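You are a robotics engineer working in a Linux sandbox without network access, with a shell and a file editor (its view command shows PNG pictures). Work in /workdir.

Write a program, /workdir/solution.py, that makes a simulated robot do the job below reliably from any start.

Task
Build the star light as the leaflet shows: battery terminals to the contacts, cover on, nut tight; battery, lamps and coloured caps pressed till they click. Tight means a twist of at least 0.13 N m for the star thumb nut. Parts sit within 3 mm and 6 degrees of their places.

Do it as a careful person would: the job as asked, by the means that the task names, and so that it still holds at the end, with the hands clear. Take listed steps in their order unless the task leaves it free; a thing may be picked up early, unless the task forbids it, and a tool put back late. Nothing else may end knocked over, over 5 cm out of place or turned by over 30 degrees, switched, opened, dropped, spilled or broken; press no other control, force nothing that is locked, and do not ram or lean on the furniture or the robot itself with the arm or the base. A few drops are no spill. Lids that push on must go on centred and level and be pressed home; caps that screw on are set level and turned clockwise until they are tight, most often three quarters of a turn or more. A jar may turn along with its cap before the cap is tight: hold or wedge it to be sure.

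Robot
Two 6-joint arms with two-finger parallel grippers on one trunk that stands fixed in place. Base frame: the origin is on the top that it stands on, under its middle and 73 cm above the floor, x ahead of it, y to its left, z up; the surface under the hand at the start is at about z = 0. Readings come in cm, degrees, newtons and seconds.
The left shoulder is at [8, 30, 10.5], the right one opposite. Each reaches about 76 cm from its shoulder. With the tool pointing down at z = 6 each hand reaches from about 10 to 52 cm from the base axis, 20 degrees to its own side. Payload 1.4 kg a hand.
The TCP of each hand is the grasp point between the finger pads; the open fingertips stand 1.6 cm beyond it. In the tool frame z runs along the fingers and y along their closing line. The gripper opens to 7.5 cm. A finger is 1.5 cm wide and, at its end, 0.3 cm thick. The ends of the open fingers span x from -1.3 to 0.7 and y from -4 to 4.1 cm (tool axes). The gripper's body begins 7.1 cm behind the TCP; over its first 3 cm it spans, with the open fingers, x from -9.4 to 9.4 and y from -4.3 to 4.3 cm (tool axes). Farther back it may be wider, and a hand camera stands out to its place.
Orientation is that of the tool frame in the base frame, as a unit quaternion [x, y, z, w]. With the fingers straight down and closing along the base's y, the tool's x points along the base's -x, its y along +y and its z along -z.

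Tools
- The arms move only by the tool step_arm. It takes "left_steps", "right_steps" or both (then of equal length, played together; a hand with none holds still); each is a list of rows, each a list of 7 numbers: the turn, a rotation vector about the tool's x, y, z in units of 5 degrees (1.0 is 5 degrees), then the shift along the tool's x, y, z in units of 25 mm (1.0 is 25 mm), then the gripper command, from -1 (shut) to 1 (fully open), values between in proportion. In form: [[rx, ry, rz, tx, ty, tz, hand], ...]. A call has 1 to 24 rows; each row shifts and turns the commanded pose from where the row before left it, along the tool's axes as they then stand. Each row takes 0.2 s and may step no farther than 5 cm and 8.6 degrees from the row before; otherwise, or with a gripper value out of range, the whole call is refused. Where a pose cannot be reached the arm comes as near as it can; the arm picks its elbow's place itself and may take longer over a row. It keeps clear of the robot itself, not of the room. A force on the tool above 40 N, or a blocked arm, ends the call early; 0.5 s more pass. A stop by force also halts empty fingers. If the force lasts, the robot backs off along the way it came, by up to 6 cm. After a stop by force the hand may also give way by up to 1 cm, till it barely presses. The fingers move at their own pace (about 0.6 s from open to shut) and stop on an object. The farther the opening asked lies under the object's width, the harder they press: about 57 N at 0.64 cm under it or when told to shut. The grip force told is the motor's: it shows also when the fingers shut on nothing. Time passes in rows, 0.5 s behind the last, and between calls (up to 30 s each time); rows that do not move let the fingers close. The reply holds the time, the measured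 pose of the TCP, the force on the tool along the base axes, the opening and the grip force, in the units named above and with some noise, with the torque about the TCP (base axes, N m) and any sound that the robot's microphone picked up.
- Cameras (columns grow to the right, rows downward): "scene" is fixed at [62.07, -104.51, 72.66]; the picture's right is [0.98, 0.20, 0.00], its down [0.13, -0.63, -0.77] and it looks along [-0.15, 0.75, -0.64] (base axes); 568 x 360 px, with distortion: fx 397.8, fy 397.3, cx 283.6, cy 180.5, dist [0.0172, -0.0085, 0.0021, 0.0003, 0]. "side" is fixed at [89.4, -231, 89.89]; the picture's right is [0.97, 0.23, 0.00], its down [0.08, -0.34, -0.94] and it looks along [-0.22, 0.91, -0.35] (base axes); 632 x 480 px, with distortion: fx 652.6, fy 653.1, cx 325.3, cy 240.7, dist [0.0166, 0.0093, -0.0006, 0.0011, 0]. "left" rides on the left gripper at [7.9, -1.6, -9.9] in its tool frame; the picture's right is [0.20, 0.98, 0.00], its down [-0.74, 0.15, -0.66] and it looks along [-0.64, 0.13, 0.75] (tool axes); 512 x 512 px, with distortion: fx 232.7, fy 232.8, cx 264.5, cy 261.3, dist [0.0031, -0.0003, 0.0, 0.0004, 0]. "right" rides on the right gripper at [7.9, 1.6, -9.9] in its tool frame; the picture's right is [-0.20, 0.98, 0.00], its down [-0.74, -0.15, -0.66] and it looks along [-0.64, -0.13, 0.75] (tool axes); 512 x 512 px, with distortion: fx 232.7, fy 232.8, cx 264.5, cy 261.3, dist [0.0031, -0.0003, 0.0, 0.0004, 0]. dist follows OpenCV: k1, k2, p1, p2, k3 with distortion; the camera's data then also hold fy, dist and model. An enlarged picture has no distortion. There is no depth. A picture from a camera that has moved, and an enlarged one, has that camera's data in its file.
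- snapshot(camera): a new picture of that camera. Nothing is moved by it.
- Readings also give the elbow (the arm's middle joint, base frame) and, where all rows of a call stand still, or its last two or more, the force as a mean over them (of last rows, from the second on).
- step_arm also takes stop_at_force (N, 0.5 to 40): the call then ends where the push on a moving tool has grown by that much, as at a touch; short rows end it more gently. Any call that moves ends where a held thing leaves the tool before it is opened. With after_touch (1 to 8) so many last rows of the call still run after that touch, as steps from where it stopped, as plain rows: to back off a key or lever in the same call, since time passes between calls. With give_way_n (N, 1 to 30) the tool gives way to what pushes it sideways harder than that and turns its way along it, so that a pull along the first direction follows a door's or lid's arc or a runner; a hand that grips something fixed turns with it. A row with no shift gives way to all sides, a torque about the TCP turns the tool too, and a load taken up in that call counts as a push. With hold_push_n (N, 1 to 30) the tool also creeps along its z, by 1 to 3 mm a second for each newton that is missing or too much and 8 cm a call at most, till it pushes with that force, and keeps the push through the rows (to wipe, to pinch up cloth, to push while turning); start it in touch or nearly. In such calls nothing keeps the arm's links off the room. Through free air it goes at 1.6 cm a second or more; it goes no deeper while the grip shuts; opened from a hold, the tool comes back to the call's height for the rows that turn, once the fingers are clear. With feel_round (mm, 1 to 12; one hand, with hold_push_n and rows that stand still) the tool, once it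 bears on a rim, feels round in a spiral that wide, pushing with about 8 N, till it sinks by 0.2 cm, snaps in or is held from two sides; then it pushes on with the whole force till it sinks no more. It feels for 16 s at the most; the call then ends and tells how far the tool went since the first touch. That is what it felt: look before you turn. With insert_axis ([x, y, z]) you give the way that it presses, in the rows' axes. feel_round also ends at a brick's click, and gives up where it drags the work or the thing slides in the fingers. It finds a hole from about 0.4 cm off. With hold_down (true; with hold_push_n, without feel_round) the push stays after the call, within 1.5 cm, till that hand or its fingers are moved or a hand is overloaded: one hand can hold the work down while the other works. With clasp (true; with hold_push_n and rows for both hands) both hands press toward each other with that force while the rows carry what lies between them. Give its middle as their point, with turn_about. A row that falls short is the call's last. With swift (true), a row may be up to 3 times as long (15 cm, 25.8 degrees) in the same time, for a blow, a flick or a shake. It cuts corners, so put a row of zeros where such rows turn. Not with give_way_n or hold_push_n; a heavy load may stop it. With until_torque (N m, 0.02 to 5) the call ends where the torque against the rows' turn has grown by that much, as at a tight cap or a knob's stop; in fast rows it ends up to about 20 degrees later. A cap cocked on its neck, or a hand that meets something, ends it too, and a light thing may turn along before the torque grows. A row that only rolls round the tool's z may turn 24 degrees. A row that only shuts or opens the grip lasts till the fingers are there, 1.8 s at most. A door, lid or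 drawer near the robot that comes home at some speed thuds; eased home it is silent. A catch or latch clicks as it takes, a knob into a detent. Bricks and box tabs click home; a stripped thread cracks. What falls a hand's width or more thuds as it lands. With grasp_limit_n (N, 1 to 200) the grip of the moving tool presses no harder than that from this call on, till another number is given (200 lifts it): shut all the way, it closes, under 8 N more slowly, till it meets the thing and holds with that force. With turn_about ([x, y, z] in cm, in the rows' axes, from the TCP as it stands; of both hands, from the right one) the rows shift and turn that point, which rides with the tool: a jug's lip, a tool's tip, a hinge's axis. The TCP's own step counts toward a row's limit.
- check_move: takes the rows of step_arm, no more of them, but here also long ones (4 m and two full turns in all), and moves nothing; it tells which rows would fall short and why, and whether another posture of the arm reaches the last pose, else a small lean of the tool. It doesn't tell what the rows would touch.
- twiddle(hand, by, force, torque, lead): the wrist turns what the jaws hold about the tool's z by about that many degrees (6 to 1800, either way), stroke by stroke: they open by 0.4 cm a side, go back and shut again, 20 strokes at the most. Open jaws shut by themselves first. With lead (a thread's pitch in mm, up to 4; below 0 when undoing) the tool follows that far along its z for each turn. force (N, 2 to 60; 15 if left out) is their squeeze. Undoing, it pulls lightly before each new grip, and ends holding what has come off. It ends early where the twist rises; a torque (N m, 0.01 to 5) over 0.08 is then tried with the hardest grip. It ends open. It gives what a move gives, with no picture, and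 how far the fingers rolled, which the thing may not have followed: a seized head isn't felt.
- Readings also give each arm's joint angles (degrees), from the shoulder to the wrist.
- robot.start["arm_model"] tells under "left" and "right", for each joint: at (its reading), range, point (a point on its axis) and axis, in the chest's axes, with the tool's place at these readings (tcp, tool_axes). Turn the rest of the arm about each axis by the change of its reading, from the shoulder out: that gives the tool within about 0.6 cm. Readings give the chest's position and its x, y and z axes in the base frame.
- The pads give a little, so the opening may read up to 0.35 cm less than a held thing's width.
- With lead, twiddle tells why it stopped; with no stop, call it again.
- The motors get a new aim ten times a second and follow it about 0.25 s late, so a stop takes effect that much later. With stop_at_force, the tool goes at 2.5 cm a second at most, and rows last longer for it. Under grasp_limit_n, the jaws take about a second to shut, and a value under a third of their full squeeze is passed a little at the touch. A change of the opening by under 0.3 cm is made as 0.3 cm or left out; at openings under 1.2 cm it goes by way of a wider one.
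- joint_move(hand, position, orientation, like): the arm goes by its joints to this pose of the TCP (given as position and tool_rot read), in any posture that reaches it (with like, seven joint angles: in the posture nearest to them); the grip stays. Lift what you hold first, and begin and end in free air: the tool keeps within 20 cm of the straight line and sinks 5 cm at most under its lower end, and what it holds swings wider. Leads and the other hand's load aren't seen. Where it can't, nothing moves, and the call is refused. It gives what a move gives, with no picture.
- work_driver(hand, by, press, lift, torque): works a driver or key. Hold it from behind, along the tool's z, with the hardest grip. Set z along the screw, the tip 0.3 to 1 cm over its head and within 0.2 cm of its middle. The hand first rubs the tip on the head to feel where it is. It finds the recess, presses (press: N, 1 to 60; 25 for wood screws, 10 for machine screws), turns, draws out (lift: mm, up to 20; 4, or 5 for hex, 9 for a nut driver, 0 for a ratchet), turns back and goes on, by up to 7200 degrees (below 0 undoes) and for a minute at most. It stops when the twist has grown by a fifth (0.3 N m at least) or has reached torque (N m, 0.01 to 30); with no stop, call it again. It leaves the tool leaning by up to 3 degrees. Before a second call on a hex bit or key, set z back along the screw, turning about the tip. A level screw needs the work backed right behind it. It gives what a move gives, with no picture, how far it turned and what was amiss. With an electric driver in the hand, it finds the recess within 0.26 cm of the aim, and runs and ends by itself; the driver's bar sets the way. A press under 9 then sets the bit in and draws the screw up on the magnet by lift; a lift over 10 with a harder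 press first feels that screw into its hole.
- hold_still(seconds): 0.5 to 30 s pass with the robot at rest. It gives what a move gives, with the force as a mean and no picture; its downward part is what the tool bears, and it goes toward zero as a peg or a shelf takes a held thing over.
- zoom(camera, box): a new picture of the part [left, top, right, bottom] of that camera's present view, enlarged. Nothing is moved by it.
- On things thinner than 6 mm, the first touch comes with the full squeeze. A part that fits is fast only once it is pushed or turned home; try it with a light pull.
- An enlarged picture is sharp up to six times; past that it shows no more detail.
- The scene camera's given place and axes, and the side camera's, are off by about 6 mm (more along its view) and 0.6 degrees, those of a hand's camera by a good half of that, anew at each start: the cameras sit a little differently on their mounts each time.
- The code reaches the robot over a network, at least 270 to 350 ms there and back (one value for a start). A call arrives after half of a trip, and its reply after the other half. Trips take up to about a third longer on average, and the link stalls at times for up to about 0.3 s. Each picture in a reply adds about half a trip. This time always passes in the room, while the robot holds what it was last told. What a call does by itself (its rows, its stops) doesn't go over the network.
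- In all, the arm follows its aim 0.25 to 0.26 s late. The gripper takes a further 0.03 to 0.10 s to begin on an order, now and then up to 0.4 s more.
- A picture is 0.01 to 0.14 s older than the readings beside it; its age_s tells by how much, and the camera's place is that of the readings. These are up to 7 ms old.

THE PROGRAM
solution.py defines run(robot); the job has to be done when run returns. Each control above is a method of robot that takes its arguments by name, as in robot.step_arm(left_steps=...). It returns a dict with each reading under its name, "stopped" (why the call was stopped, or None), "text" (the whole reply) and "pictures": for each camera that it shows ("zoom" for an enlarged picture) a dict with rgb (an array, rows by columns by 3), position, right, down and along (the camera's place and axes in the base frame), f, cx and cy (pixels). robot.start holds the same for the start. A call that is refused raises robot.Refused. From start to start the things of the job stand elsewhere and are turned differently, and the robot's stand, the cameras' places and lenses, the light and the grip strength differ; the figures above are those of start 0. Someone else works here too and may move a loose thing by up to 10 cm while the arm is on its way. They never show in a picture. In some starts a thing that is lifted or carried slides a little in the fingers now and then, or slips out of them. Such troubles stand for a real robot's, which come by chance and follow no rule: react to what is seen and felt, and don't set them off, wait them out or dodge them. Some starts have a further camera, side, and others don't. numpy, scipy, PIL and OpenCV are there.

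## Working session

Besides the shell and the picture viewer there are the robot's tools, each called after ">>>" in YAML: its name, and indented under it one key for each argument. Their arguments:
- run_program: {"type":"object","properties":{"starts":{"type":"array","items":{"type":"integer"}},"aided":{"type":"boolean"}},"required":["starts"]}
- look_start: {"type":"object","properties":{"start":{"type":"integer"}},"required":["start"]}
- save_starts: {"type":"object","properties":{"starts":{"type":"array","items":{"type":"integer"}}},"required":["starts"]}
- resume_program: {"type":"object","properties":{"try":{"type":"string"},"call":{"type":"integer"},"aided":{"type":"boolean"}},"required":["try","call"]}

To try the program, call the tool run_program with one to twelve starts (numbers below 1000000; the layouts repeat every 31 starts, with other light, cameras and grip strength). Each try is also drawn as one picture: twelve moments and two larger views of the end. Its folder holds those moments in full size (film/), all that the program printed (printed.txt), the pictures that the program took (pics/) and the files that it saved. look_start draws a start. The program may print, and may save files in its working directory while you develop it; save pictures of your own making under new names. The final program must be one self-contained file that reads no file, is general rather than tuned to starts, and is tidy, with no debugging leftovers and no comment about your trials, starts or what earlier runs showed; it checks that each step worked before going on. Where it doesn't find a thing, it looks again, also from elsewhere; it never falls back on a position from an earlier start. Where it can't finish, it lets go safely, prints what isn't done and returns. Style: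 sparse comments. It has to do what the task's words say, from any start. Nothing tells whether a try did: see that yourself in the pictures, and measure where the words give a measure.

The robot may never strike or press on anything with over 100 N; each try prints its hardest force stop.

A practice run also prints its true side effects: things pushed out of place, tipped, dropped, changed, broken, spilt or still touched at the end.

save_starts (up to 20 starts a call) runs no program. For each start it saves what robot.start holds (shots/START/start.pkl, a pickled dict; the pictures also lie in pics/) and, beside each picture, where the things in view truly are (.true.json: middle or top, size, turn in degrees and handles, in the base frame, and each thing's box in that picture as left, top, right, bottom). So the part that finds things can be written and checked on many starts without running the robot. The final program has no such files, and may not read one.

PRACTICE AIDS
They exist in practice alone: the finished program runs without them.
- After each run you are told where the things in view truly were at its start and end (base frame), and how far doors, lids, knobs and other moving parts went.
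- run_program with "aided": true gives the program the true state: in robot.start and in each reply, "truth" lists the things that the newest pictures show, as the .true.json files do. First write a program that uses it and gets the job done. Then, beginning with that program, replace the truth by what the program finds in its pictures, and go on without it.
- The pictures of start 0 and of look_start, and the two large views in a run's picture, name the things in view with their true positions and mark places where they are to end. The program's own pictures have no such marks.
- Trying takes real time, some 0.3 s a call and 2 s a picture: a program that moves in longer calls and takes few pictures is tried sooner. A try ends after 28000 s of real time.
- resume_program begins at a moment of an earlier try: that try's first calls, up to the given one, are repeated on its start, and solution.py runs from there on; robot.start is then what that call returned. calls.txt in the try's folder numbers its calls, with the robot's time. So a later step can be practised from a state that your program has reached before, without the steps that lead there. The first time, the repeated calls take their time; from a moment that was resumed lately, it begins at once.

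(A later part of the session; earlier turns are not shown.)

>>> run_program:
  starts: [620,621,623,624,625,629,630,632,633,638,639,641]

```text
start 620: the program ran to its end; ended at 1548 s after 890 calls; force stops 0; side effects: none; picture: runs/055_start620/film.png
truly, at the start (base frame, cm): star battery cover middle [17.3, -11.6, 2.1], turned -49.0 degrees; block battery middle [11.7, -1.4, 1.8], turned 172.0 degrees; star thumb nut middle [27.4, 8.8, 1.6], turned 165.0 degrees; push-in lamp middle [25.6, 4.4, 1.7], turned -118.0 degrees; red lamp cap middle [60.3, -46.2, 2.8], turned -68.0 degrees; push-in lamp middle [20.9, 7.4, 1.7], turned -173.0 degrees; green lamp cap middle [72.0, -33.8, 2.8], turned 165.0 degrees; push-in lamp middle [15.9, 6.1, 0.8], turned -105.0 degrees; yellow lamp cap middle [62.6, -58.0, 1.9], turned 76.0 degrees; push-in lamp middle [21.9, 2.8, 1.7], turned -26.0 degrees; blue lamp cap middle [48.4, -44.5, 2.8], turned 5.0 degrees; push-in lamp middle [40.8, 7.4, 1.7], turned 104.0 degrees; pink lamp cap middle [64.6, -35.6, 2.8], turned 45.0 degrees; kraft party bag middle [46.0, 20.3, 6.0]; favour jar lid middle [57.6, 8.1, 8.1], turned 135.0 degrees; favour jar middle [57.6, 8.1, 4.3], turned 135.0 degrees
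truly, at the end (base frame, cm): star battery cover middle [42.5, -18.2, 3.6], turned -44.0 degrees; block battery middle [42.0, -17.6, 3.4], turned -45.0 degrees; star thumb nut middle [44.6, -20.2, 5.5], turned -119.0 degrees; push-in lamp middle [38.6, -10.4, 4.2], turned 159.0 degrees; red lamp cap middle [48.8, -12.0, 4.8], turned 35.0 degrees; push-in lamp middle [48.8, -12.0, 4.2], turned 177.0 degrees; green lamp cap middle [50.5, -22.2, 4.8], turned -118.0 degrees; push-in lamp middle [50.5, -22.2, 4.2], turned 130.0 degrees; yellow lamp cap middle [41.3, -26.9, 4.8], turned -52.0 degrees; push-in lamp middle [41.3, -26.9, 4.2], turned -51.0 degrees; blue lamp cap middle [33.9, -19.6, 4.8], turned 22.0 degrees; push-in lamp middle [33.9, -19.6, 4.2], turned 129.0 degrees; pink lamp cap middle [38.6, -10.4, 4.8], turned 130.0 degrees; star light case middle [43.7, -17.1, 3.3], turned -45.0 degrees; star light kit board middle [43.4, -17.5, 1.1], turned -45.0 degrees; favour box middle [10.5, 58.2, 3.3], turned 50.0 degrees
Setback: the battery is not home.
Setback: the battery does not sit right.
The star light is built.

start 621: the simulator could not run this start; take another

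start 623: the program ran to its end; ended at 1871 s after 979 calls; force stops 0; side effects: none; picture: runs/055_start623/film.png
truly, at the start (base frame, cm): star battery cover middle [21.3, 1.6, 2.1], turned -69.0 degrees; block battery middle [24.5, 10.4, 1.8], turned 139.0 degrees; star thumb nut middle [21.2, -13.9, 1.6], turned -93.0 degrees; push-in lamp middle [12.5, -0.8, 1.7], turned -85.0 degrees; red lamp cap middle [63.5, -45.1, 2.8], turned -173.0 degrees; push-in lamp middle [33.5, -2.5, 1.7], turned 18.0 degrees; green lamp cap middle [49.0, -42.7, 2.8], turned 99.0 degrees; push-in lamp middle [33.2, 18.4, 0.8], turned -96.0 degrees; yellow lamp cap middle [66.0, -38.3, 2.8], turned 27.0 degrees; push-in lamp middle [27.0, -8.6, 1.7], turned -111.0 degrees; blue lamp cap middle [56.3, -34.2, 2.8], turned 118.0 degrees; push-in lamp middle [19.5, -5.5, 1.7], turned -97.0 degrees; pink lamp cap middle [71.1, -34.0, 2.8], turned 29.0 degrees; kraft party bag middle [45.4, 23.2, 5.9]; star light case middle [43.6, -17.2, 3.3], turned -45.0 degrees; star light kit board middle [43.3, -17.5, 1.1], turned -45.0 degrees
truly, at the end (base frame, cm): star battery cover middle [42.5, -18.2, 3.6], turned -44.0 degrees; block battery middle [42.0, -17.5, 3.4], turned -46.0 degrees; star thumb nut middle [44.6, -20.1, 5.5], turned -89.0 degrees; push-in lamp middle [41.3, -26.9, 4.2], turned -110.0 degrees; red lamp cap middle [48.8, -11.9, 4.8], turned -44.0 degrees; push-in lamp middle [50.5, -22.1, 4.2], turned -89.0 degrees; green lamp cap middle [50.5, -22.1, 4.8], turned 152.0 degrees; push-in lamp middle [38.6, -10.4, 4.2], turned -55.0 degrees; yellow lamp cap middle [41.3, -26.9, 4.8], turned 156.0 degrees; push-in lamp middle [48.8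, -11.9, 4.2], turned -159.0 degrees; blue lamp cap middle [34.0, -19.6, 4.8], turned 40.0 degrees; push-in lamp middle [34.0, -19.6, 4.2], turned 170.0 degrees; pink lamp cap middle [38.6, -10.4, 4.8], turned 6.0 degrees; star light case middle [43.7, -17.1, 3.3], turned -45.0 degrees; star light kit board middle [43.4, -17.4, 1.1], turned -45.0 degrees; favour jar lid middle [57.6, 8.1, 8.1], turned 135.0 degrees
truly, parts that move: car drawer slides from 0 (shut) to 375 (open) mm: 0 at the start, 0 to 0 on the way, 0 at the end
Setback: the red cap slipped out.
Setback: the red cap slipped out.
The star light is built.

start 624: the program ran to its end; ended at 1460 s after 823 calls; force stops 0; side effects: none; picture: runs/055_start624/film.png
truly, at the start (base frame, cm): star battery cover middle [12.7, -4.0, 2.1], turned 25.0 degrees; block battery middle [23.8, -6.6, 1.8], turned -99.0 degrees; star thumb nut middle [16.7, -11.7, 1.6], turned 141.0 degrees; push-in lamp middle [31.3, 15.2, 1.7], turned -31.0 degrees; red lamp cap middle [58.2, -39.7, 2.8], turned -102.0 degrees; push-in lamp middle [35.1, 12.4, 1.7], turned -126.0 degrees; green lamp cap middle [43.9, -43.1, 2.3], turned 140.0 degrees; push-in lamp middle [44.3, 8.3, 0.8], turned -147.0 degrees; yellow lamp cap middle [64.1, -23.5, 2.8], turned 28.0 degrees; push-in lamp middle [28.3, 5.9, 1.7], turned -31.0 degrees; blue lamp cap middle [54.6, -48.8, 2.8], turned 159.0 degrees; push-in lamp middle [35.6, 1.0, 1.7], turned 176.0 degrees; pink lamp cap middle [73.0, -27.7, 2.8], turned -141.0 degrees; kraft party bag middle [44.4, 20.9, 5.9]; star light case middle [43.6, -17.2, 3.3], turned -45.0 degrees; star light kit board middle [43.3, -17.5, 1.1], turned -45.0 degrees
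truly, at the end (base frame, cm): star battery cover middle [42.6, -18.1, 3.6], turned -44.0 degrees; block battery middle [42.0, -17.6, 3.4], turned -44.0 degrees; star thumb nut middle [44.7, -20.2, 5.5], turned -97.0 degrees; push-in lamp middle [38.6, -10.4, 4.2], turned 134.0 degrees; red lamp cap middle [48.8, -12.0, 4.8], turned 30.0 degrees; push-in lamp middle [50.5, -22.2, 4.2], turned -110.0 degrees; green lamp cap middle [50.5, -22.2, 4.8], turned 157.0 degrees; push-in lamp middle [41.4, -26.9, 4.2], turned 40.0 degrees; yellow lamp cap middle [41.4, -26.9, 4.8], turned 175.0 degrees; push-in lamp middle [48.8, -12.0, 4.2], turned -10.0 degrees; blue lamp cap middle [34.0, -19.7, 4.8], turned 53.0 degrees; push-in lamp middle [34.0, -19.7, 4.2], turned 142.0 degrees; pink lamp cap middle [38.6, -10.4, 4.8], turned 67.0 degrees; star light case middle [43.7, -17.2, 3.3], turned -45.0 degrees; star light kit board middle [43.4, -17.4, 1.1], turned -45.0 degrees; favour box middle [10.5, 58.1, 3.3], turned 50.0 degrees
The star light is built.

start 625: the simulator could not run this start; take another

start 629: the program ran to its end; ended at 1777 s after 976 calls; force stops 0; side effects: none; picture: runs/055_start629/film.png
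truly, at the start (base frame, cm): star battery cover middle [25.8, -2.6, 2.1], turned -137.0 degrees; block battery middle [25.4, 10.1, 1.8], turned 120.0 degrees; star thumb nut middle [32.8, 14.7, 1.6], turned -49.0 degrees; push-in lamp middle [43.7, 8.9, 0.8], turned 30.0 degrees; red lamp cap middle [50.1, -44.4, 2.8], turned -53.0 degrees; push-in lamp middle [34.9, 2.2, 1.7], turned -72.0 degrees; green lamp cap middle [72.8, -33.5, 2.8], turned 110.0 degrees; push-in lamp middle [11.1, -6.9, 1.7], turned -66.0 degrees; yellow lamp cap middle [64.5, -37.9, 2.8], turned -164.0 degrees; push-in lamp middle [16.1, -10.0, 1.7], turned -162.0 degrees; blue lamp cap middle [58.0, -33.9, 2.8], turned 35.0 degrees; push-in lamp middle [20.4, 6.9, 1.7], turned 21.0 degrees; pink lamp cap middle [67.0, -55.3, 1.9], turned 96.0 degrees; kraft party bag middle [45.5, 22.2, 5.9]; favour jar lid middle [57.6, 8.1, 8.1], turned 135.0 degrees; favour jar middle [57.6, 8.1, 4.3], turned 135.0 degrees
truly, at the end (base frame, cm): star battery cover middle [42.5, -18.3, 3.6], turned -45.0 degrees; block battery middle [42.0, -17.6, 3.4], turned -46.0 degrees; star thumb nut middle [44.6, -20.2, 5.5], turned -100.0 degrees; push-in lamp middle [38.6, -10.4, 4.2], turned 14.0 degrees; red lamp cap middle [48.8, -12.0, 4.8], turned 26.0 degrees; green lamp cap middle [50.5, -22.2, 4.8], turned -43.0 degrees; push-in lamp middle [33.9, -19.7, 4.2], turned 117.0 degrees; yellow lamp cap middle [41.3, -27.0, 4.8], turned -174.0 degrees; push-in lamp middle [48.8, -12.0, 4.2], turned -157.0 degrees; blue lamp cap middle [33.9, -19.7, 4.8], turned 27.0 degrees; push-in lamp middle [50.5, -22.2, 4.2], turned -52.0 degrees; pink lamp cap middle [38.6, -10.4, 4.8], turned 160.0 degrees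; star light case middle [43.7, -17.2, 3.3], turned -45.0 degrees; star light kit board middle [43.4, -17.5, 1.1], turned -45.0 degrees; favour box middle [10.5, 58.1, 3.3], turned 50.0 degrees; favour box middle [4.3, 51.6, 3.3], turned 43.0 degrees
Setback: the lamp is not home.
Setback: the pink cap did not go in.
The star light is built.

start 630: the program ran to its end; ended at 1571 s after 874 calls; force stops 0; side effects: none; picture: runs/055_start630/film.png
truly, at the start (base frame, cm): star battery cover middle [26.4, 1.6, 2.1], turned -45.0 degrees; block battery middle [15.3, 2.3, 1.8], turned -38.0 degrees; star thumb nut middle [20.6, -0.1, 1.6], turned -41.0 degrees; push-in lamp middle [29.9, 6.6, 1.7], turned -13.0 degrees; red lamp cap middle [69.3, -35.6, 2.8], turned -90.0 degrees; push-in lamp middle [21.3, 11.8, 0.8], turned 159.0 degrees; green lamp cap middle [61.2, -29.9, 2.8], turned -109.0 degrees; push-in lamp middle [20.3, -18.3, 1.0], turned -164.0 degrees; yellow lamp cap middle [62.0, -40.7, 2.8], turned -50.0 degrees; push-in lamp middle [14.5, -4.6, 1.7], turned -113.0 degrees; blue lamp cap middle [53.1, -35.3, 2.8], turned -78.0 degrees; push-in lamp middle [18.9, -13.0, 1.7], turned 34.0 degrees; pink lamp cap middle [56.9, -43.5, 2.8], turned -60.0 degrees; kraft party bag middle [45.5, 23.0, 6.6]; star light case middle [43.6, -17.2, 3.3], turned -45.0 degrees; star light kit board middle [43.3, -17.5, 1.1], turned -45.0 degrees
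truly, at the end (base frame, cm): star battery cover middle [42.6, -18.2, 3.6], turned -45.0 degrees; block battery middle [42.0, -17.6, 3.4], turned -45.0 degrees; star thumb nut middle [44.6, -20.2, 5.5], turned 93.0 degrees; push-in lamp middle [38.6, -10.4, 4.2], turned 169.0 degrees; red lamp cap middle [48.8, -12.0, 4.8], turned 54.0 degrees; push-in lamp middle [48.8, -12.0, 4.2], turned 0.0 degrees; green lamp cap middle [50.4, -22.3, 4.8], turned -166.0 degrees; push-in lamp middle [33.9, -19.6, 4.2], turned 127.0 degrees; yellow lamp cap middle [41.2, -26.9, 4.8], turned 174.0 degrees; blue lamp cap middle [33.9, -19.6, 4.8], turned 166.0 degrees; push-in lamp middle [41.2, -26.9, 4.2], turned -21.0 degrees; pink lamp cap middle [38.6, -10.4, 4.8], turned 47.0 degrees; star light case middle [43.7, -17.2, 3.3], turned -45.0 degrees; star light kit board middle [43.4, -17.5, 1.1], turned -45.0 degrees; favour jar lid middle [57.6, 8.1, 8.1], turned 135.0 degrees; favour jar middle [57.6, 8.1, 4.3], turned 135.0 degrees
Setback: the battery slipped out.
Setback: stopped on the way: stopped in row 1 (right hand): the held thing left the tool; the commanded pose is now the measured one.
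The star light is built.

start 632: the program ran to its end; ended at 1661 s after 914 calls; force stops 0; side effects: none; picture: runs/055_start632/film.png
truly, at the start (base frame, cm): star battery cover middle [15.2, 0.8, 2.1], turned 72.0 degrees; block battery middle [22.2, -7.4, 1.8], turned -49.0 degrees; star thumb nut middle [19.7, -13.1, 1.6], turned -80.0 degrees; push-in lamp middle [33.2, 16.7, 0.8], turned 45.0 degrees; red lamp cap middle [48.0, -41.5, 2.8], turned 78.0 degrees; push-in lamp middle [23.1, 7.3, 1.7], turned -137.0 degrees; green lamp cap middle [63.1, -29.6, 2.8], turned 39.0 degrees; push-in lamp middle [29.6, 5.8, 1.7], turned -11.0 degrees; yellow lamp cap middle [67.4, -39.5, 2.8], turned -153.0 degrees; push-in lamp middle [16.7, -7.6, 1.7], turned -111.0 degrees; blue lamp cap middle [56.1, -34.0, 2.8], turned 170.0 degrees; push-in lamp middle [23.6, -2.9, 1.7], turned -22.0 degrees; pink lamp cap middle [71.2, -31.6, 2.8], turned 1.0 degrees; kraft party bag middle [45.4, 22.4, 5.9]; star light case middle [43.6, -17.2, 3.3], turned -45.0 degrees; star light kit board middle [43.3, -17.5, 1.1], turned -45.0 degrees
truly, at the end (base frame, cm): star battery cover middle [42.5, -18.1, 3.6], turned -45.0 degrees; block battery middle [42.0, -17.5, 3.4], turned -45.0 degrees; star thumb nut middle [44.6, -20.1, 5.5], turned -3.0 degrees; push-in lamp middle [41.3, -26.9, 4.2], turned 0.0 degrees; red lamp cap middle [48.8, -11.9, 4.8], turned 127.0 degrees; push-in lamp middle [34.0, -19.6, 4.2], turned -149.0 degrees; green lamp cap middle [50.5, -22.1, 4.8], turned -173.0 degrees; push-in lamp middle [38.6, -10.4, 4.2], turned -158.0 degrees; yellow lamp cap middle [41.3, -26.9, 4.8], turned -164.0 degrees;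 push-in lamp middle [48.8, -11.9, 4.2], turned 154.0 degrees; blue lamp cap middle [34.0, -19.6, 4.8], turned 56.0 degrees; push-in lamp middle [50.5, -22.1, 4.2], turned -91.0 degrees; pink lamp cap middle [38.6, -10.4, 4.8], turned 35.0 degrees; star light case middle [43.7, -17.1, 3.3], turned -44.0 degrees; star light kit board middle [43.4, -17.4, 1.1], turned -45.0 degrees; favour jar lid middle [57.6, 8.1, 8.1], turned 135.0 degrees
The star light is built.

start 633: the program ran to its end; ended at 1460 s after 812 calls; force stops 0; side effects: none; picture: runs/055_start633/film.png
truly, at the start (base frame, cm): star battery cover middle [15.7, 0.4, 2.1], turned 131.0 degrees; block battery middle [11.6, -14.7, 1.8], turned 160.0 degrees; star thumb nut middle [23.8, -0.1, 1.6], turned 140.0 degrees; push-in lamp middle [20.2, -11.4, 1.7], turned -38.0 degrees; red lamp cap middle [74.0, -46.7, 1.9], turned 35.0 degrees; push-in lamp middle [25.2, -10.5, 1.7], turned -45.0 degrees; green lamp cap middle [60.5, -27.6, 2.8], turned -146.0 degrees; push-in lamp middle [15.0, -11.0, 1.7], turned -18.0 degrees; yellow lamp cap middle [53.4, -39.4, 2.8], turned -1.0 degrees; push-in lamp middle [21.4, -6.0, 1.7], turned 10.0 degrees; blue lamp cap middle [43.8, -44.0, 2.8], turned -61.0 degrees; push-in lamp middle [27.1, -4.7, 1.7], turned -6.0 degrees; pink lamp cap middle [69.2, -31.5, 2.8], turned 160.0 degrees; star light case middle [40.0, -20.8, 3.3], turned -45.0 degrees; star light kit board middle [39.8, -21.0, 1.1], turned -45.0 degrees; kraft party bag middle [42.8, 15.9, 5.9]
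truly, at the end (base frame, cm): star battery cover middle [38.9, -21.7, 3.6], turned -45.0 degrees; block battery middle [38.4, -21.1, 3.4], turned -46.0 degrees; star thumb nut middle [41.0, -23.7, 5.5], turned -72.0 degrees; push-in lamp middle [35.1, -13.9, 4.2], turned -155.0 degrees; red lamp cap middle [45.3, -15.5, 4.8], turned -126.0 degrees; push-in lamp middle [45.3, -15.5, 4.2], turned 109.0 degrees; green lamp cap middle [46.9, -25.7, 4.8], turned 162.0 degrees; push-in lamp middle [46.9, -25.7, 4.2], turned -65.0 degrees; yellow lamp cap middle [37.7, -30.4, 4.8], turned 150.0 degrees; push-in lamp middle [37.7, -30.4, 4.2], turned -90.0 degrees; blue lamp cap middle [30.4, -23.1, 4.8], turned 169.0 degrees; push-in lamp middle [30.4, -23.1, 4.2], turned -140.0 degrees; pink lamp cap middle [35.1, -13.9, 4.8], turned 69.0 degrees; star light case middle [40.1, -20.6, 3.3], turned -45.0 degrees; star light kit board middle [39.8, -21.0, 1.1], turned -45.0 degrees; favour jar lid middle [54.1, 4.6, 8.1], turned 135.0 degrees
The star light is built.

start 638: the program ran to its end; ended at 729 s after 301 calls; force stops 0; side effects: none; picture: runs/055_start638/film.png
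truly, at the start (base frame, cm): star battery cover middle [31.5, 18.5, 1.8], turned 105.0 degrees; block battery middle [21.3, -0.9, 1.8], turned -138.0 degrees; star thumb nut middle [14.8, -8.6, 1.6], turned -99.0 degrees; push-in lamp middle [34.6, 11.4, 1.7], turned 114.0 degrees; red lamp cap middle [55.1, -41.2, 2.8], turned -123.0 degrees; push-in lamp middle [29.9, 4.9, 1.7], turned -126.0 degrees; green lamp cap middle [61.0, -19.6, 3.2], turned -45.0 degrees; push-in lamp middle [35.2, 1.7, 1.7], turned 87.0 degrees; yellow lamp cap middle [67.0, -41.6, 2.8], turned -50.0 degrees; push-in lamp middle [22.0, -14.2, 1.7], turned 180.0 degrees; blue lamp cap middle [65.5, -54.5, 1.9], turned 29.0 degrees; push-in lamp middle [31.2, -0.4, 1.7], turned -66.0 degrees; pink lamp cap middle [69.2, -23.3, 2.8], turned 179.0 degrees; kraft party bag middle [45.2, 22.1, 6.9]; star light case middle [43.6, -17.2, 3.3], turned -45.0 degrees; star light kit board middle [43.3, -17.5, 1.1], turned -45.0 degrees
truly, at the end (base frame, cm): star battery cover middle [25.2, -8.6, 2.1], turned -25.0 degrees; block battery middle [42.0, -17.7, 3.4], turned -44.0 degrees; star thumb nut middle [14.9, -8.6, 1.6], turned -99.0 degrees; push-in lamp middle [34.7, 11.5, 1.7], turned 15.0 degrees; red lamp cap middle [55.1, -41.1, 2.8], turned -123.0 degrees; push-in lamp middle [29.9, 4.9, 1.7], turned -100.0 degrees; green lamp cap middle [61.0, -19.6, 3.2], turned -45.0 degrees; push-in lamp middle [35.3, 1.8, 1.7], turned 7.0 degrees; yellow lamp cap middle [67.0, -41.6, 2.8], turned -50.0 degrees; push-in lamp middle [21.9, -14.3, 1.7], turned -134.0 degrees; blue lamp cap middle [65.5, -54.5, 1.9], turned 29.0 degrees; push-in lamp middle [31.2, -0.5, 1.7], turned -94.0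 degrees; pink lamp cap middle [69.2, -23.3, 2.8], turned 179.0 degrees; star light case middle [43.7, -17.2, 3.3], turned -45.0 degrees; star light kit board middle [43.4, -17.4, 1.1], turned -45.0 degrees; favour jar lid middle [57.6, 8.1, 8.1], turned 135.0 degrees
Setback: stopped on the way: stopped in row 13 (right hand): the held thing left the tool; the commanded pose is now the measured one.
Setback: the cover did not go in.
Setback: the cover did not go in.
Setback: the cover did not go in.
Setback: the cover did not go in.
Setback: the cover did not go in.
Setback: the cover did not go in.
Setback: the cover did not go in.
Stopped: the cover did not go in.
Not fitted: cover, nut, lamp, lamp, lamp, lamp, lamp, red cap, green cap, yellow cap, blue cap, pink cap.

start 639: the program ran to its end; ended at 1266 s after 718 calls; force stops 0; side effects: none; picture: runs/055_start639/film.png
truly, at the start (base frame, cm): star battery cover middle [27.4, -0.3, 2.1], turned 95.0 degrees; block battery middle [15.9, -6.7, 1.8], turned 80.0 degrees; star thumb nut middle [10.2, -0.5, 1.1], turned 45.0 degrees; push-in lamp middle [25.7, 8.5, 1.7], turned -23.0 degrees; red lamp cap middle [60.7, -43.0, 2.8], turned 28.0 degrees; push-in lamp middle [34.6, 11.9, 1.7], turned -49.0 degrees; green lamp cap middle [60.1, -28.7, 2.8], turned -79.0 degrees; push-in lamp middle [12.6, -17.5, 0.8], turned -151.0 degrees; yellow lamp cap middle [56.6, -52.1, 2.8], turned -64.0 degrees; push-in lamp middle [16.4, 3.2, 1.7], turned -142.0 degrees; blue lamp cap middle [74.4, -36.9, 2.3], turned 3.0 degrees; push-in lamp middle [19.5, 7.9, 1.1], turned 127.0 degrees; pink lamp cap middle [50.7, -39.9, 2.8], turned 61.0 degrees; kraft party bag middle [45.8,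 22.6, 5.9]; star light case middle [43.6, -17.2, 3.3], turned -45.0 degrees; star light kit board middle [43.3, -17.5, 1.1], turned -45.0 degrees
truly, at the end (base frame, cm): star battery cover middle [15.4, -12.3, 3.7], turned 16.0 degrees; block battery middle [14.7, -12.6, 3.4], turned 19.0 degrees; star thumb nut middle [18.1, -11.4, 5.5], turned -7.0 degrees; push-in lamp middle [12.8, -20.7, 4.2], turned 174.0 degrees; red lamp cap middle [60.7, -42.9, 2.8], turned 28.0 degrees; push-in lamp middle [12.8, -3.9, 4.2], turned 34.0 degrees; green lamp cap middle [22.6, -7.1, 4.8], turned -119.0 degrees; push-in lamp middle [22.6, -7.1, 4.2], turned 12.0 degrees; yellow lamp cap middle [61.1, -32.5, 2.8], turned -74.0 degrees; push-in lamp middle [6.7, -12.3, 4.2], turned -177.0 degrees; blue lamp cap middle [74.4, -36.9, 2.3], turned 3.0 degrees; push-in lamp middle [22.7, -17.4, 4.2], turned -10.0 degrees; pink lamp cap middle [52.3, -35.2, 3.2], turned 155.0 degrees; star light kit board middle [43.4, -17.5, 1.1], turned -45.0 degrees; star light case middle [15.1, -10.8, 3.3], turned 18.0 degrees; favour box middle [10.5, 58.1, 3.3], turned 50.0 degrees
Setback: the green cap does not sit right.
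Setback: the star was not seen.
Setback: the star was not seen.
Setback: the star was not seen.
Setback: the star was not seen.
Setback: the star was not seen.
Setback: the star was not seen.
Setback: the star was not seen.
Setback: the star was not seen.
Setback: the star was not seen.
Setback: the star was not seen.
Setback: the star was not seen.
Setback: the star was not seen.
Setback: the star was not seen.
Setback: the star was not seen.
Setback: the star was not seen.
Stopped: the star was not seen.
Not fitted: red cap, green cap, yellow cap, blue cap, pink cap.

start 641: the program ran to its end; ended at 1722 s after 914 calls; force stops 0; side effects: none; picture: runs/055_start641/film.png
truly, at the start (base frame, cm): star battery cover middle [22.9, -7.8, 2.1], turned -172.0 degrees; block battery middle [13.8, -12.3, 1.4], turned 121.0 degrees; star thumb nut middle [15.1, -0.5, 1.6], turned -75.0 degrees; push-in lamp middle [35.3, 16.0, 0.8], turned -16.0 degrees; red lamp cap middle [57.2, -39.3, 2.8], turned -11.0 degrees; push-in lamp middle [28.8, 0.2, 1.7], turned -39.0 degrees; green lamp cap middle [68.9, -28.1, 2.8], turned -134.0 degrees; push-in lamp middle [24.2, 5.2, 1.7], turned -107.0 degrees; yellow lamp cap middle [78.8, -42.0, 1.9], turned 69.0 degrees; push-in lamp middle [24.9, 9.4, 1.7], turned -59.0 degrees; blue lamp cap middle [60.4, -28.6, 2.8], turned 66.0 degrees; push-in lamp middle [19.8, 6.5, 1.7], turned -34.0 degrees; pink lamp cap middle [51.4, -46.3, 2.8], turned 8.0 degrees; star light case middle [43.6, -17.2, 3.3], turned -45.0 degrees; star light kit board middle [43.3, -17.5, 1.1], turned -45.0 degrees; kraft party bag middle [46.3, 19.4, 5.9]
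truly, at the end (base frame, cm): star battery cover middle [42.1, -17.6, 3.6], turned -42.0 degrees; block battery middle [41.5, -17.0, 3.4], turned -43.0 degrees; star thumb nut middle [44.3, -19.4, 5.5], turned -39.0 degrees; push-in lamp middle [33.6, -19.4, 4.2], turned -34.0 degrees; red lamp cap middle [48.1, -11.0, 4.8], turned 95.0 degrees; push-in lamp middle [50.2, -21.1, 4.2], turned -9.0 degrees; green lamp cap middle [50.2, -21.1, 4.8], turned -170.0 degrees; push-in lamp middle [41.3, -26.3, 4.2], turned -113.0 degrees; yellow lamp cap middle [41.3, -26.3, 4.8], turned -35.0 degrees; push-in lamp middle [48.1, -11.0, 4.2], turned 113.0 degrees; blue lamp cap middle [33.6, -19.4, 4.8], turned 44.0 degrees; push-in lamp middle [37.8, -9.9, 4.2], turned -156.0 degrees; pink lamp cap middle [37.8, -9.9, 4.8], turned 21.0 degrees; star light case middle [43.2, -16.4, 3.3], turned -42.0 degrees; star light kit board middle [43.4, -17.4, 1.1], turned -45.0 degrees; favour box middle [10.5, 58.1, 3.3], turned 50.0 degrees
truly, parts that move: car drawer slides from 0 (shut) to 375 (open) mm: 0 at the start, 0 to 0 on the way, 0 at the end
Setback: the battery slipped out.
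Setback: stopped on the way: stopped in row 6 (right hand): the held thing left the tool; the commanded pose is now the measured one.
The star light is built.
```

```bash
cd /workdir; ./L 055_start639 | grep -v "lower\|CHECKP\|fingers" | awk '/CHOOSE .* cap/{f=1} f' | head -90 | cut -c1-200
```

```text
[465 820s] CHOOSE green cap [15.63 2.69 8.91 21.88 9.6 ]
[469 832s] confirm green cap 0.76 0.76 [ 0.16 -0.15 0.01 -0.23 -0.18 -0.06] [19.7 5.08 2.65] [-1. -0. 0.]
[469 832s] plan green cap 2.1 open 5.43 width 3.83 True tool z [ 0.39 0.58 -0.71] y [-0.83 0.56 -0. ] [ 0.01 0.15 -0.02 -0.17 0.46 -0.17]
[473 839s] at grip [-0.02 -0.09 -0.12] [0.5 0.18 0.71] [0.8 0.3 2.7]
[474 841s] closed 3.82 3.83 16.2 [ 0.06 -0.04 -0.19]
[475 843s] bring green cap [0.73 3.77] [-0.45 0.54 -0.71]
[479 850s] in hand green cap 0.78 0.7 [0.14 0.02 0.12 0.48 2.22 0.05] at [-0.16 0.02 1.23]
[479 850s] over 0.29
[481 850s] sight 0.82 460 [ 0.07 0.06 0.01 -0.29 0.31 0.01]
[485 857s] dip [0.1 0.03 0. ] 0.71
[486 859s] dip [-0.02 -0.11 0. ] 0.53
[487 860s] dip [-0.01 -0.04 -0. ] 0.5
[488 862s] sink 0.8 [-0. 0.09 0.99] 0.99 [-5.7 2.3 -0.9]
[489 863s] sink 0.5 [-0.03 -0.1 0.62] 0.65 [-0.1 0.9 1.3]
[490 864s] dipped [-0. 0.02 0.17] 0.25 [-2.3 0. 3. ]
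[491 866s] sunk [-0.13 0.14 0.05] 0.22 [-5.7 -0.6 6.2]
[497 873s] sight 0.75 713 [-0.05 0.1 -0.05 -0.27 0.25 -0.06]
[497 873s] sits green cap 0.65 0.46 [ 0.04 -0. 0.16 -2.37 -1.63 0.22]
[502 881s] press 10 [8.53 2.61 8.57] [ 2.9 -2.7 10.6] 0.0
[503 883s] press 17 [8.48 2.69 8.4 ] [-0.6 -4.9 16.6] 0.0
[504 885s] SOUND heard snap
[504 885s] press 24 [8.41 2.49 8.15] [-3.6 -7.6 24.6] 0.0
[505 887s] pressed [-0.03 0.05 0.05]
[510 891s] sight 0.73 734 [-0.08 0.13 -0.05 -0.2 0.23 -0.05]
[510 891s] sits green cap 0.77 0.65 [ 0.12 -0.1 0.15 -8.11 -6. 1.39]
[511 891s] confirm green cap 0.84 0.84 [ 0.03 -0.09 0.01 -8.55 -1.95 -0.35] [8.39 2.76 4.77] [ 0.03 -0.15 0.99]
[511 891s] TROUBLE the green cap does not sit right
[512 894s] CHOOSE green cap [15.6 1.84 9.1 22.15 9.9 ]
[516 902s] confirm green cap 0.79 0.79 [ 0.17 -0.04 -0.22 1.04 0.39 0.18] [8.56 2.69 4.66] [ 0.03 -0.15 0.99]
[516 902s] plan green cap 2.0 open 5.43 width 3.83 True tool z [-0.23 0.32 -0.92] y [ 0.87 0.5 -0.04] [-0.3 0.14 0.22 -0.43 2.07 -0.49]
[520 910s] at grip [-0.03 -0.01 0.04] [ 0.32 0.05 -0.08] [-0.1 -0.4 0.6]
[521 912s] closed 3.82 3.83 16.1 [-0.04 0.04 -0.08]
[522 914s] bring green cap [0.27 3.27] [-0.25 0.44 -0.86]
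[526 918s] in hand green cap 0.54 0.32 [ 0.12 0.07 0.05 0.03 0.11 -0.02] at [-0. 0.07 1.2 ]
[526 918s] or 0.75 0.6 [ 0.19 -0.01 0.43 -1.63 0.49 1.71]
[526 918s] over 0.31
[527 918s] TROUBLE the star was not seen
[529 923s] bring green cap [0.41 3.41] [-0.29 0.41 -0.87]
[532 925s] in hand green cap 0.7 0.53 [ 0.03 -0.01 0.06 -0.12 0.08 0.02] at [-0.18 -0.03 1.61]
[532 925s] over 0.3
[533 925s] TROUBLE the star was not seen
[534 928s] bring green cap [0.42 3.42] [-0.29 0.41 -0.87]
[537 931s] in hand green cap 0.73 0.57 [ 0.01 0.01 0.05 -0.11 0.02 0.02] at [-0.21 -0.01 1.66]
[537 931s] over 0.31
[538 931s] TROUBLE the star was not seen
[540 935s] set down green cap 1.2 [-22. -10. 3.16] [0. 0. 1.] [-0.5 -0.05 -0.87] [-0. 0. 1.]
[542 943s] STOP step_arm stopped in row 4 (right hand): the force on the tool changed by as much as was asked; the commanded pose now lies on the row's line, as far along as the tool got
[543 945s] STOP step_arm stopped in row 4 (right hand): the force on the tool changed by as much as was asked; the commanded pose now lies on the row's line, as far along as the tool got
[545 948s] CHOOSE yellow cap [16.03 0.7 9.28 21.97 9.62]
[549 960s] cand nut [ 37.95 -11.71 1.59] nut 0.42 0
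[550 960s] confirm yellow cap 0.35 0.88 [ 0.44 -0.19 0.24 -110.67 -11.47 -111.87] [ 34.13 -13.73 2.82] [-0.63 -0.78 0.02]
[550 960s] plan yellow cap 5.1 open 5.43 width 3.83 True tool z [ 0.26 0.71 -0.66] y [-0.94 0.35 0. ] [ 0. -0.82 0.35 -46.39 -9.58 -67.65]
[554 971s] confirm yellow cap 0.86 0.86 [ 0.06 0.04 0.31 -1.43 0.23 0.33] [ 33.99 -14.02 2.77] [-0.63 -0.77 -0.01]
[554 971s] plan yellow cap 1.5 open 5.43 width 3.83 True tool z [ 0.26 0.72 -0.64] y [-0.94 0.34 0. ] [ 0.24 0.01 -0.26 -0.54 -1.1 -0.46]
[559 979s] at grip [-0.11 -0.05 -0.01] [ 0.25 -0.12 -0.11] [ 2.2 -0.8 0.8]
[560 981s] closed 3.85 3.83 16.8 [-0.08 0.08 0.02]
[561 983s] bring yellow cap [0.66 3.66] [-0.42 0.48 -0.77]
[565 991s] in hand yellow cap 0.85 0.84 [ 0.06 0.03 0.04 0.02 -0.04 -0.01] at [0.01 0.03 0.62]
[565 991s] over 0.29
[566 991s] TROUBLE the star was not seen
[568 996s] bring yellow cap [0.38 3.38] [-0.42 0.48 -0.77]
[572 1000s] in hand yellow cap 0.83 0.83 [ 0. -0. 0.01 -0.02 0.02 0.01] at [0.01 0.03 0.63]
[572 1000s] over 0.28
[573 1000s] TROUBLE the star was not seen
[575 1004s] bring yellow cap [0.38 3.38] [-0.42 0.48 -0.77]
[579 1008s] in hand yellow cap 0.83 0.81 [ 0. 0. 0.01 -0.02 0.02 -0. ] at [0. 0.03 0.63]
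[579 1008s] over 0.28
[580 1008s] TROUBLE the star was not seen
[582 1012s] set down yellow cap 2.0 [23. 3. 2.81] [-1. 0. 0.] [ 0.39 0.66 -0.64] [-0.64 -0.77 0. ]
[587 1024s] CHOOSE pink cap [15.62 1.14 1.17 21.89 9.25]
[591 1034s] confirm pink cap 0.93 0.93 [-0.01 -0.01 0.11 0.24 0.65 0. ] [21.1 -9.49 2.85] [-1. -0. -0.]
[591 1034s] plan pink cap 9.4 open 5.43 width 3.83 False tool z [ 0.24 0.07 -0.97] y [-0.26 0.96 -0. ] [-0.1 -0.01 0.01 0.07 1.08 0.26]
[595 1042s] at grip [-0.1 0.04 -0.01] [0.55 0.42 0.23] [-0.4 0.2 2.3]
[596 1044s] closed 3.85 3.83 17.6 [-0.12 0.11 -0.39]
[597 1046s] set down pink cap 3.9 [19. -5. 2.81] [-1. 0. 0.] [ 0.26 -0.14 -0.95] [-0.98 0.17 0. ]
[602 1056s] CHOOSE pink cap [15.53 1.15 1.98 22.65 4.02]
[607 1070s] confirm pink cap 0.79 0.79 [ 0.07 0.2 0.39 0.36 0.05 -0.06] [19.36 -5.24 2.74] [-1. -0. -0.]
[607 1070s] plan pink cap 2.4 open 5.43 width 3.83 True tool z [-0.28 0.72 -0.63] y [-0.86 -0.48 -0.17] [ 0.3 -0.19 -0.3 0.51 0.22 0.42]
[614 1081s] at grip [-0.07 -0. 0.07] [-0.34 0.71 0.3 ] [-0.2 0.1 1.6]
[615 1084s] closed 3.77 3.83 16.8 [ 0.01 -0.02 -0.01]
[616 1086s] bring pink cap [0.71 3.71] [ 0.65 -0.01 -0.76]
[620 1093s] in hand pink cap 0.71 0.59 [ 0.02 0.02 0.01 0.02 -0.02 -0.04] at [-0.06 0.02 0.61]
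[620 1093s] over 0.24
[621 1093s] TROUBLE the star was not seen
[623 1098s] bring pink cap [0.4 3.4] [ 0.65 -0.01 -0.76]
[627 1102s] in hand pink cap 0.71 0.59 [ 0. 0. -0. -0.01 0.01 -0.02] at [-0.06 0.02 0.61]
[627 1102s] over 0.22
[628 1102s] TROUBLE the star was not seen
[630 1106s] bring pink cap [0.4 3.4] [ 0.65 -0.01 -0.76]
[634 1110s] in hand pink cap 0.66 0.56 [ 0. 0. 0. -0. 0.01 -0.02] at [-0.06 0.02 0.61]
```

```bash
cd /workdir && ./L 055_start638 | grep -v "lower\|CHECKP\|fingers" | awk '/CHOOSE cover/{f=1} f' | head -110 | cut -c1-200; ls runs/055_start638 | head -80 | tr '\n' ' '
```

```text
[85 194s] CHOOSE cover [19.18]
[89 201s] confirm cover 0.73 0.7 [-0. -0.24 0. 0.06 -0.43 0.3 ] [-33.56 18.37 1.53] [-0.1 0.11 0.99]
[89 201s] plan cover 20.6 open 5.56 width 4.56 False tool z [-0.39 0.34 -0.86] y [-0.48 -0.87 -0.12] [ 0.08 -0.21 0.07 2.02 -2.12 -0.66]
[93 213s] at grip [0.02 0.01 0.02] [-0.07 -0.06 0.35] [ 0. -0.1 2. ]
[94 214s] closed 4.28 4.56 25.1 [-0.04 0.1 -0.13]
[95 216s] set down cover 6.8 [-19. -5. 2.05] [0. 0. 1.] [-0.62 0.05 -0.79] [0. 0.42 0.91]
[100 226s] CHOOSE cover [0.75]
[104 230s] confirm cover 0.83 0.83 [ 0.11 0.46 -0.02 -0.01 0.07 1.52] [-19.26 -5.39 2.03] [-0. -0. 1.]
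[104 230s] plan cover 0.6 open 5.6 width 4.0 True tool z [-0. -0. -1.] y [-0.32 -0.95 0. ] [-0.12 0.48 0.05 -0.15 -0. -1.64]
[110 239s] at grip [ 0.02 -0.02 -0.03] [-0.43 -0.7 0.78] [0.6 0.2 1. ]
[111 240s] closed 3.92 4.0 24.8 [ 0.09 0.05 -0.15]
[112 242s] bring cover [1.31] [ 0.01 -0. -1. ]
[113 246s] STOP step_arm stopped in row 13 (right hand): the held thing left the tool; the commanded pose is now the measured one
[113 246s] TROUBLE stopped on the way: stopped in row 13 (right hand): the held thing left the tool; the commanded pose is now the measured one
[118 253s] survey [17.01 -5.2 90.74 79.82 90.3 17.38] ['cover']
[119 253s] cand cover [-17.64 -3.3 3.21] cover 0.65 1
[119 253s] CHOOSE cover [0.64]
[123 262s] confirm lamp 0.55 0.56 [-0.01 0.2 0.07 0.22 0.09 0.01] [-20.51 4.72 1.68] [-1. 0. 0.]
[124 262s] confirm cover 0.61 0.61 [ 0.22 -0.1 -0. 0.1 -0.1 0.33] [-17.94 -2.97 2.04] [-0. 0.01 1. ]
[124 262s] plan cover 0.3 open 5.6 width 4.0 True tool z [-0.01 0. -1. ] y [-1. -0.01 0.01] [-0.23 -0.12 0.02 -0.34 -0.22 -0.31]
[128 272s] at grip [0.01 0.06 0.01] [-0.21 0.06 0.08] [-1. -0.5 1.6]
[129 274s] closed 3.89 4.0 23.7 [ 0. 0.09 -0.07]
[130 276s] bring cover [1.17] [-0. 0. -1.]
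[134 282s] in hand cover 0.51 0.65 [ 0.02 0.03 0.13 -0.2 -0.25 -0.33] at [0.03 0.03 1.34]
[134 282s] or 0.52 0.67 [ 0.02 0.04 0.15 -0.38 -0.51 -0.5 ]
[136 282s] sight 0.79 593 [ 0.23 0.1 -0.04 -0.03 0.07 -0.29]
[140 289s] dip [ 0.06 -0.01 0. ] 0.62
[141 290s] dip [-0.01 0.07 -0. ] 0.61
[142 291s] dip [-0.02 -0.01 0. ] 0.53
[143 293s] STOP step_arm stopped in row 5 (right hand): the force on the tool changed by as much as was asked; the commanded pose now lies on the row's line, as far along as the tool got
[143 293s] dipped [0.04 0.08 1.58] 1.58 [-5.8 -0.8 -0.3]
[144 295s] sunk [-0.05 0.13 1.52] 1.56 [-6.1 -1.4 1.7]
[145 313s] felt [0.06 0.14 1.46] 1.78 [ 2.4 0.5 11.9]
[146 330s] felt [0.2 0.09 1.42] 1.65 [-5. 0.4 8.5]
[146 330s] TROUBLE the cover did not go in
[148 333s] bring cover [1.04] [-0.01 0. -1. ]
[152 337s] in hand cover 0.53 0.64 [ 0.01 0. 0.03 -0.06 -0.1 -0.09] at [0.02 0.04 1.37]
[152 337s] or 0.53 0.65 [ 0.01 0. 0.04 -0.11 0.02 -0.04]
[154 337s] sight 0.79 595 [ 0.11 0.17 -0.04 -0. 0.1 -0.12]
[158 344s] dip [0.01 0.09 0. ] 0.54
[159 345s] dip [0.02 0.06 0. ] 0.5
[160 346s] dip [ 0.02 0.05 -0. ] 0.51
[161 347s] dip [ 0.02 0.03 -0. ] 0.52
[162 349s] STOP step_arm stopped in row 5 (right hand): the force on the tool changed by as much as was asked; the commanded pose now lies on the row's line, as far along as the tool got
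[162 349s] dipped [0.1 0.11 1.57] 1.57 [-6.1 -1.2 -1.4]
[163 351s] sunk [0.06 0.12 1.51] 1.57 [-4.7 -0.2 2.1]
[164 368s] felt [ 0.35 -0.02 1.43] 1.74 [ 4.5 1.3 11.4]
[165 386s] felt [ 0.4 -0.01 1.38] 1.58 [-4.8 -0.4 7.6]
[165 386s] TROUBLE the cover did not go in
[167 389s] bring cover [1.05] [-0.01 0. -1. ]
[171 393s] in hand cover 0.54 0.66 [-0. 0. -0. -0.01 -0.18 0.01] at [0.01 0.04 1.37]
[171 393s] or 0.53 0.66 [-0. 0.01 -0.01 -0.18 -0.39 0.05]
[173 393s] sight 0.79 602 [ 0.04 0.19 -0.01 -0.05 0.13 0.03]
[177 400s] dip [ 0.01 0.12 -0. ] 0.36
[178 401s] dip [0.01 0.13 0. ] 0.34
[179 402s] dip [ 0.04 0.09 -0. ] 0.29
[180 404s] dip [ 0.05 0.08 -0. ] 0.28
[181 405s] STOP step_arm stopped in row 2 (right hand): the force on the tool changed by as much as was asked; the commanded pose now lies on the row's line, as far along as the tool got
[181 405s] dipped [0.06 0.11 1.45] 1.5 [-0.8 -0.5 1.9]
[182 407s] sunk [0.03 0.11 1.44] 1.46 [-4.1 -1.1 0.7]
[183 424s] felt [0.32 0.03 1.29] 1.53 [-2.4 0.7 8.8]
[184 442s] felt [0.36 0. 1.36] 1.59 [4.4 1.3 8.4]
[184 442s] TROUBLE the cover did not go in
[186 445s] set down cover 0.4 [-19. -5. 2.05] [0. 0. 1.] [-0.01 -0.01 -1. ] [-0. -0. 1.]
[191 453s] CHOOSE cover [0.23]
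[195 456s] confirm cover 0.6 0.59 [-0.12 0.05 -0.01 0.04 -0.05 -0.16] [-19.13 -5.04 2.04] [0. 0. 1.]
[195 456s] plan cover 0.2 open 5.6 width 4.0 True tool z [ 0. 0. -1.] y [-0.64 0.77 0. ] [ 0.12 0.05 0.03 -0.14 -0.15 0.17]
[202 467s] at grip [ 0.03 -0.11 0.09] [ 0.87 0.57 -0.5 ] [-2.9 -2.7 -0.9]
[203 469s] closed 3.89 4.0 24.2 [0.02 0. 0.08]
[204 471s] bring cover [0.15] [-0.01 -0. -1. ]
[208 476s] in hand cover 0.49 0.62 [-0.1 0.06 0.16 -0.18 -0.34 0.17] at [-0.16 0.06 1.45]
[208 476s] or 0.5 0.65 [-0.08 0.04 0.22 -0.59 -0.23 0.72]
[210 476s] sight 0.75 597 [ 0.02 0.18 -0.1 -0.12 0.17 -0.08]
[214 483s] dip [ 0.02 0.06 -0. ] 0.35
[215 484s] dip [0.02 0.05 0. ] 0.34
[216 485s] dip [0.01 0.04 0. ] 0.34
[217 487s] STOP step_arm stopped in row 4 (right hand): the force on the tool changed by as much as was asked; the commanded pose now lies on the row's line, as far along as the tool got
[217 487s] dipped [0.05 0.06 1.53] 1.57 [-3.6 -0.3 1.3]
[218 489s] sunk [0.04 0.04 1.53] 1.59 [-3.9 -1.3 2.1]
[219 506s] felt [0.03 0.11 1.47] 1.63 [-4.9 -2.1 5.9]
[220 523s] felt [ 0.29 -0.04 1.42] 1.69 [ 4.9 1.2 10.1]
[220 523s] TROUBLE the cover did not go in
[222 527s] bring cover [1.07] [-0.01 -0. -1. ]
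[226 530s] in hand cover 0.51 0.65 [-0.06 -0.02 -0.01 -0.16 -0.04 -0.2 ] at [-0.2 0.03 1.4 ]
[226 530s] or 0.52 0.65 [-0.07 -0.01 -0.03 -0.6 -0.22 -0.17]
[228 530s] sight 0.75 586 [ 0.07 0.19 -0.03 -0.13 0.09 -0.08]
[232 537s] dip [-0.01 -0.12 -0. ] 0.45
[233 538s] dip [-0.05 0.01 0. ] 0.47
[234 539s] dip [-0.04 0.01 0. ] 0.47
[235 541s] STOP step_arm stopped in row 5 (right hand): the force on the tool changed by as much as was asked; the commanded pose now lies on the row's line, as far along as the tool got
[235 541s] dipped [0.03 0.12 1.52] 1.52 [-5.9 -1.7 -0.6]
[236 543s] sunk [0.03 0.17 1.48] 1.53 [-6.1 -2.5 2. ]
[237 561s] felt [0.08 0.18 1.41] 1.57 [-6.7 -1.6 5.6]
[238 578s] felt [0.15 0.2 1.36] 1.66 [ 2.4 0.2 11. ]
[238 578s] TROUBLE the cover did not go in
[240 581s] bring cover [0.08] [-0.01 -0. -1. ]
[244 585s] in hand cover 0.5 0.64 [-0.01 0. -0.01 -0.03 -0.2 -0.03] at [-0.21 0.04 1.39]
[244 585s] or 0.5 0.63 [-0.01 0.01 -0.03 -0.3 -0.7 -0.04]
[246 585s] sight 0.73 592 [ 0.07 0.23 -0.04 -0.02 0.09 -0.02]
[250 592s] dip [-0.1 -0.08 -0. ] 0.48
[251 593s] dip [ 0.04 0.04 -0. ] 0.52
[252 594s] dip [0.05 0.02 0. ] 0.53
[253 595s] dip [0.04 0.02 0. ] 0.53
[254 596s] dip [-0.01 0.05 0. ] 0.53
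[255 597s] dip [-0.02 0.02 -0. ] 0.55
[256 599s] STOP step_arm stopped in row 5 (right hand): the force on the tool changed by as much as was asked; the commanded pose now lies on the row's line, as far along as the tool got
[256 599s] dipped [0.03 0.11 1.56] 1.56 [-6.2 -1. -0.6]
[257 601s] sunk [0.1 0.1 1.49] 1.6 [-4.5 -1.6 4.2]
[258 619s] felt [0.36 0. 1.37] 1.55 [-6.6 0.6 6.7]
[259 636s] felt [0.23 0.22 1.36] 1.59 [-6.6 -2.5 8.7]
calls.pkl calls.txt cp100.pkl cp112.pkl cp119.pkl cp130.pkl cp191.pkl cp204.pkl cp266.pkl cp276.pkl cp48.pkl cp61.pkl cp85.pkl d0024_found.jpg d0024_found.pkl d0025_found.jpg d0025_found.pkl d0026_found.jpg d0026_found.pkl d0027_found.jpg d0027_found.pkl d0028_found.jpg d0028_found.pkl d0029_found.jpg d0029_found.pkl d0030_found.jpg d0030_found.pkl d0035_found.jpg d0035_found.pkl d0036_found.jpg d0036_found.pkl d0037_found.jpg d0037_found.pkl d0038_found.jpg d0038_found.pkl d0042_found.jpg d0042_found.pkl d0046_confirm.jpg d0046_confirm.pkl d0048_found.jpg d0048_found.pkl d0052_confirm.jpg d0052_confirm.pkl d0053_confirm.jpg d0053_confirm.pkl d0065_hand.jpg d0065_hand.pkl d0067_sight.jpg d0067_sight.pkl d0085_sight.jpg d0085_sight.pkl d0085_sits.jpg d0085_sits.pkl d0089_confirm.jpg d0089_confirm.pkl d0104_confirm.jpg d0104_confirm.pkl d0119_found.jpg d0119_found.pkl d0123_confirm.jpg d0123_confirm.pkl d0124_confirm.jpg d0124_confirm.pkl d0134_hand.jpg d0134_hand.pkl d0136_sight.jpg d0136_sight.pkl d0152_hand.jpg d0152_hand.pkl d0154_sight.jpg d0154_sight.pkl d0171_hand.jpg d0171_hand.pkl d0173_sight.jpg d0173_sight.pkl d0195_confirm.jpg d0195_confirm.pkl d0208_hand.jpg d0208_hand.pkl d0210_sight.jpg 
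```

```bash
cd /workdir && cat mont.py | head -20; ls runs/055_start639 | grep -E "d0(49[0-9]|5[0-3][0-9]).*jpg" | tr '\n' ' '; python3 mont.py m.png 3 0.9 runs/055_start638/d0104_confirm.jpg runs/055_start638/d0119_found.jpg runs/055_start638/d0124_confirm.jpg runs/055_start638/d0134_hand.jpg runs/055_start638/d0195_confirm.jpg runs/055_start638/d0208_hand.jpg; python3 mont.py m2.png 3 0.9 runs/055_start639/d0497_sits.jpg runs/055_start639/d0510_sits.jpg runs/055_start639/d0511_confirm.jpg runs/055_start639/d0516_confirm.jpg runs/055_start639/d0526_hand.jpg runs/055_start639/d0532_hand.jpg
```

```text
import sys, cv2, numpy as np
def mont(ims, cols, out, labels=None, scale=1):
    ims=[cv2.resize(i,None,fx=scale,fy=scale,interpolation=cv2.INTER_CUBIC if scale>1 else cv2.INTER_AREA) if scale!=1 else i for i in ims]
    h=max(i.shape[0] for i in ims); w=max(i.shape[1] for i in ims)
    rows=(len(ims)+cols-1)//cols
    M=np.zeros((rows*h,cols*w,3),np.uint8)
    for k,i in enumerate(ims):
        r,c=divmod(k,cols); M[r*h:r*h+i.shape[0],c*w:c*w+i.shape[1]]=i
        if labels: cv2.putText(M,str(labels[k]),(c*w+4,r*h+18),0,0.6,(0,0,255),2)
    cv2.imwrite(out,M)
if __name__=='__main__':
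    out=sys.argv[1]; cols=int(sys.argv[2]); sc=float(sys.argv[3]); fs=sys.argv[4:]
    mont([cv2.imread(f) for f in fs],cols,out,[f.split('/')[-1][:-4] if 'shots' not in f else f.split('/')[1] for f in fs],sc)
d0497_sight.jpg d0497_sits.jpg d0510_sight.jpg d0510_sits.jpg d0511_confirm.jpg d0516_confirm.jpg d0526_hand.jpg d0532_hand.jpg d0537_hand.jpg 
```

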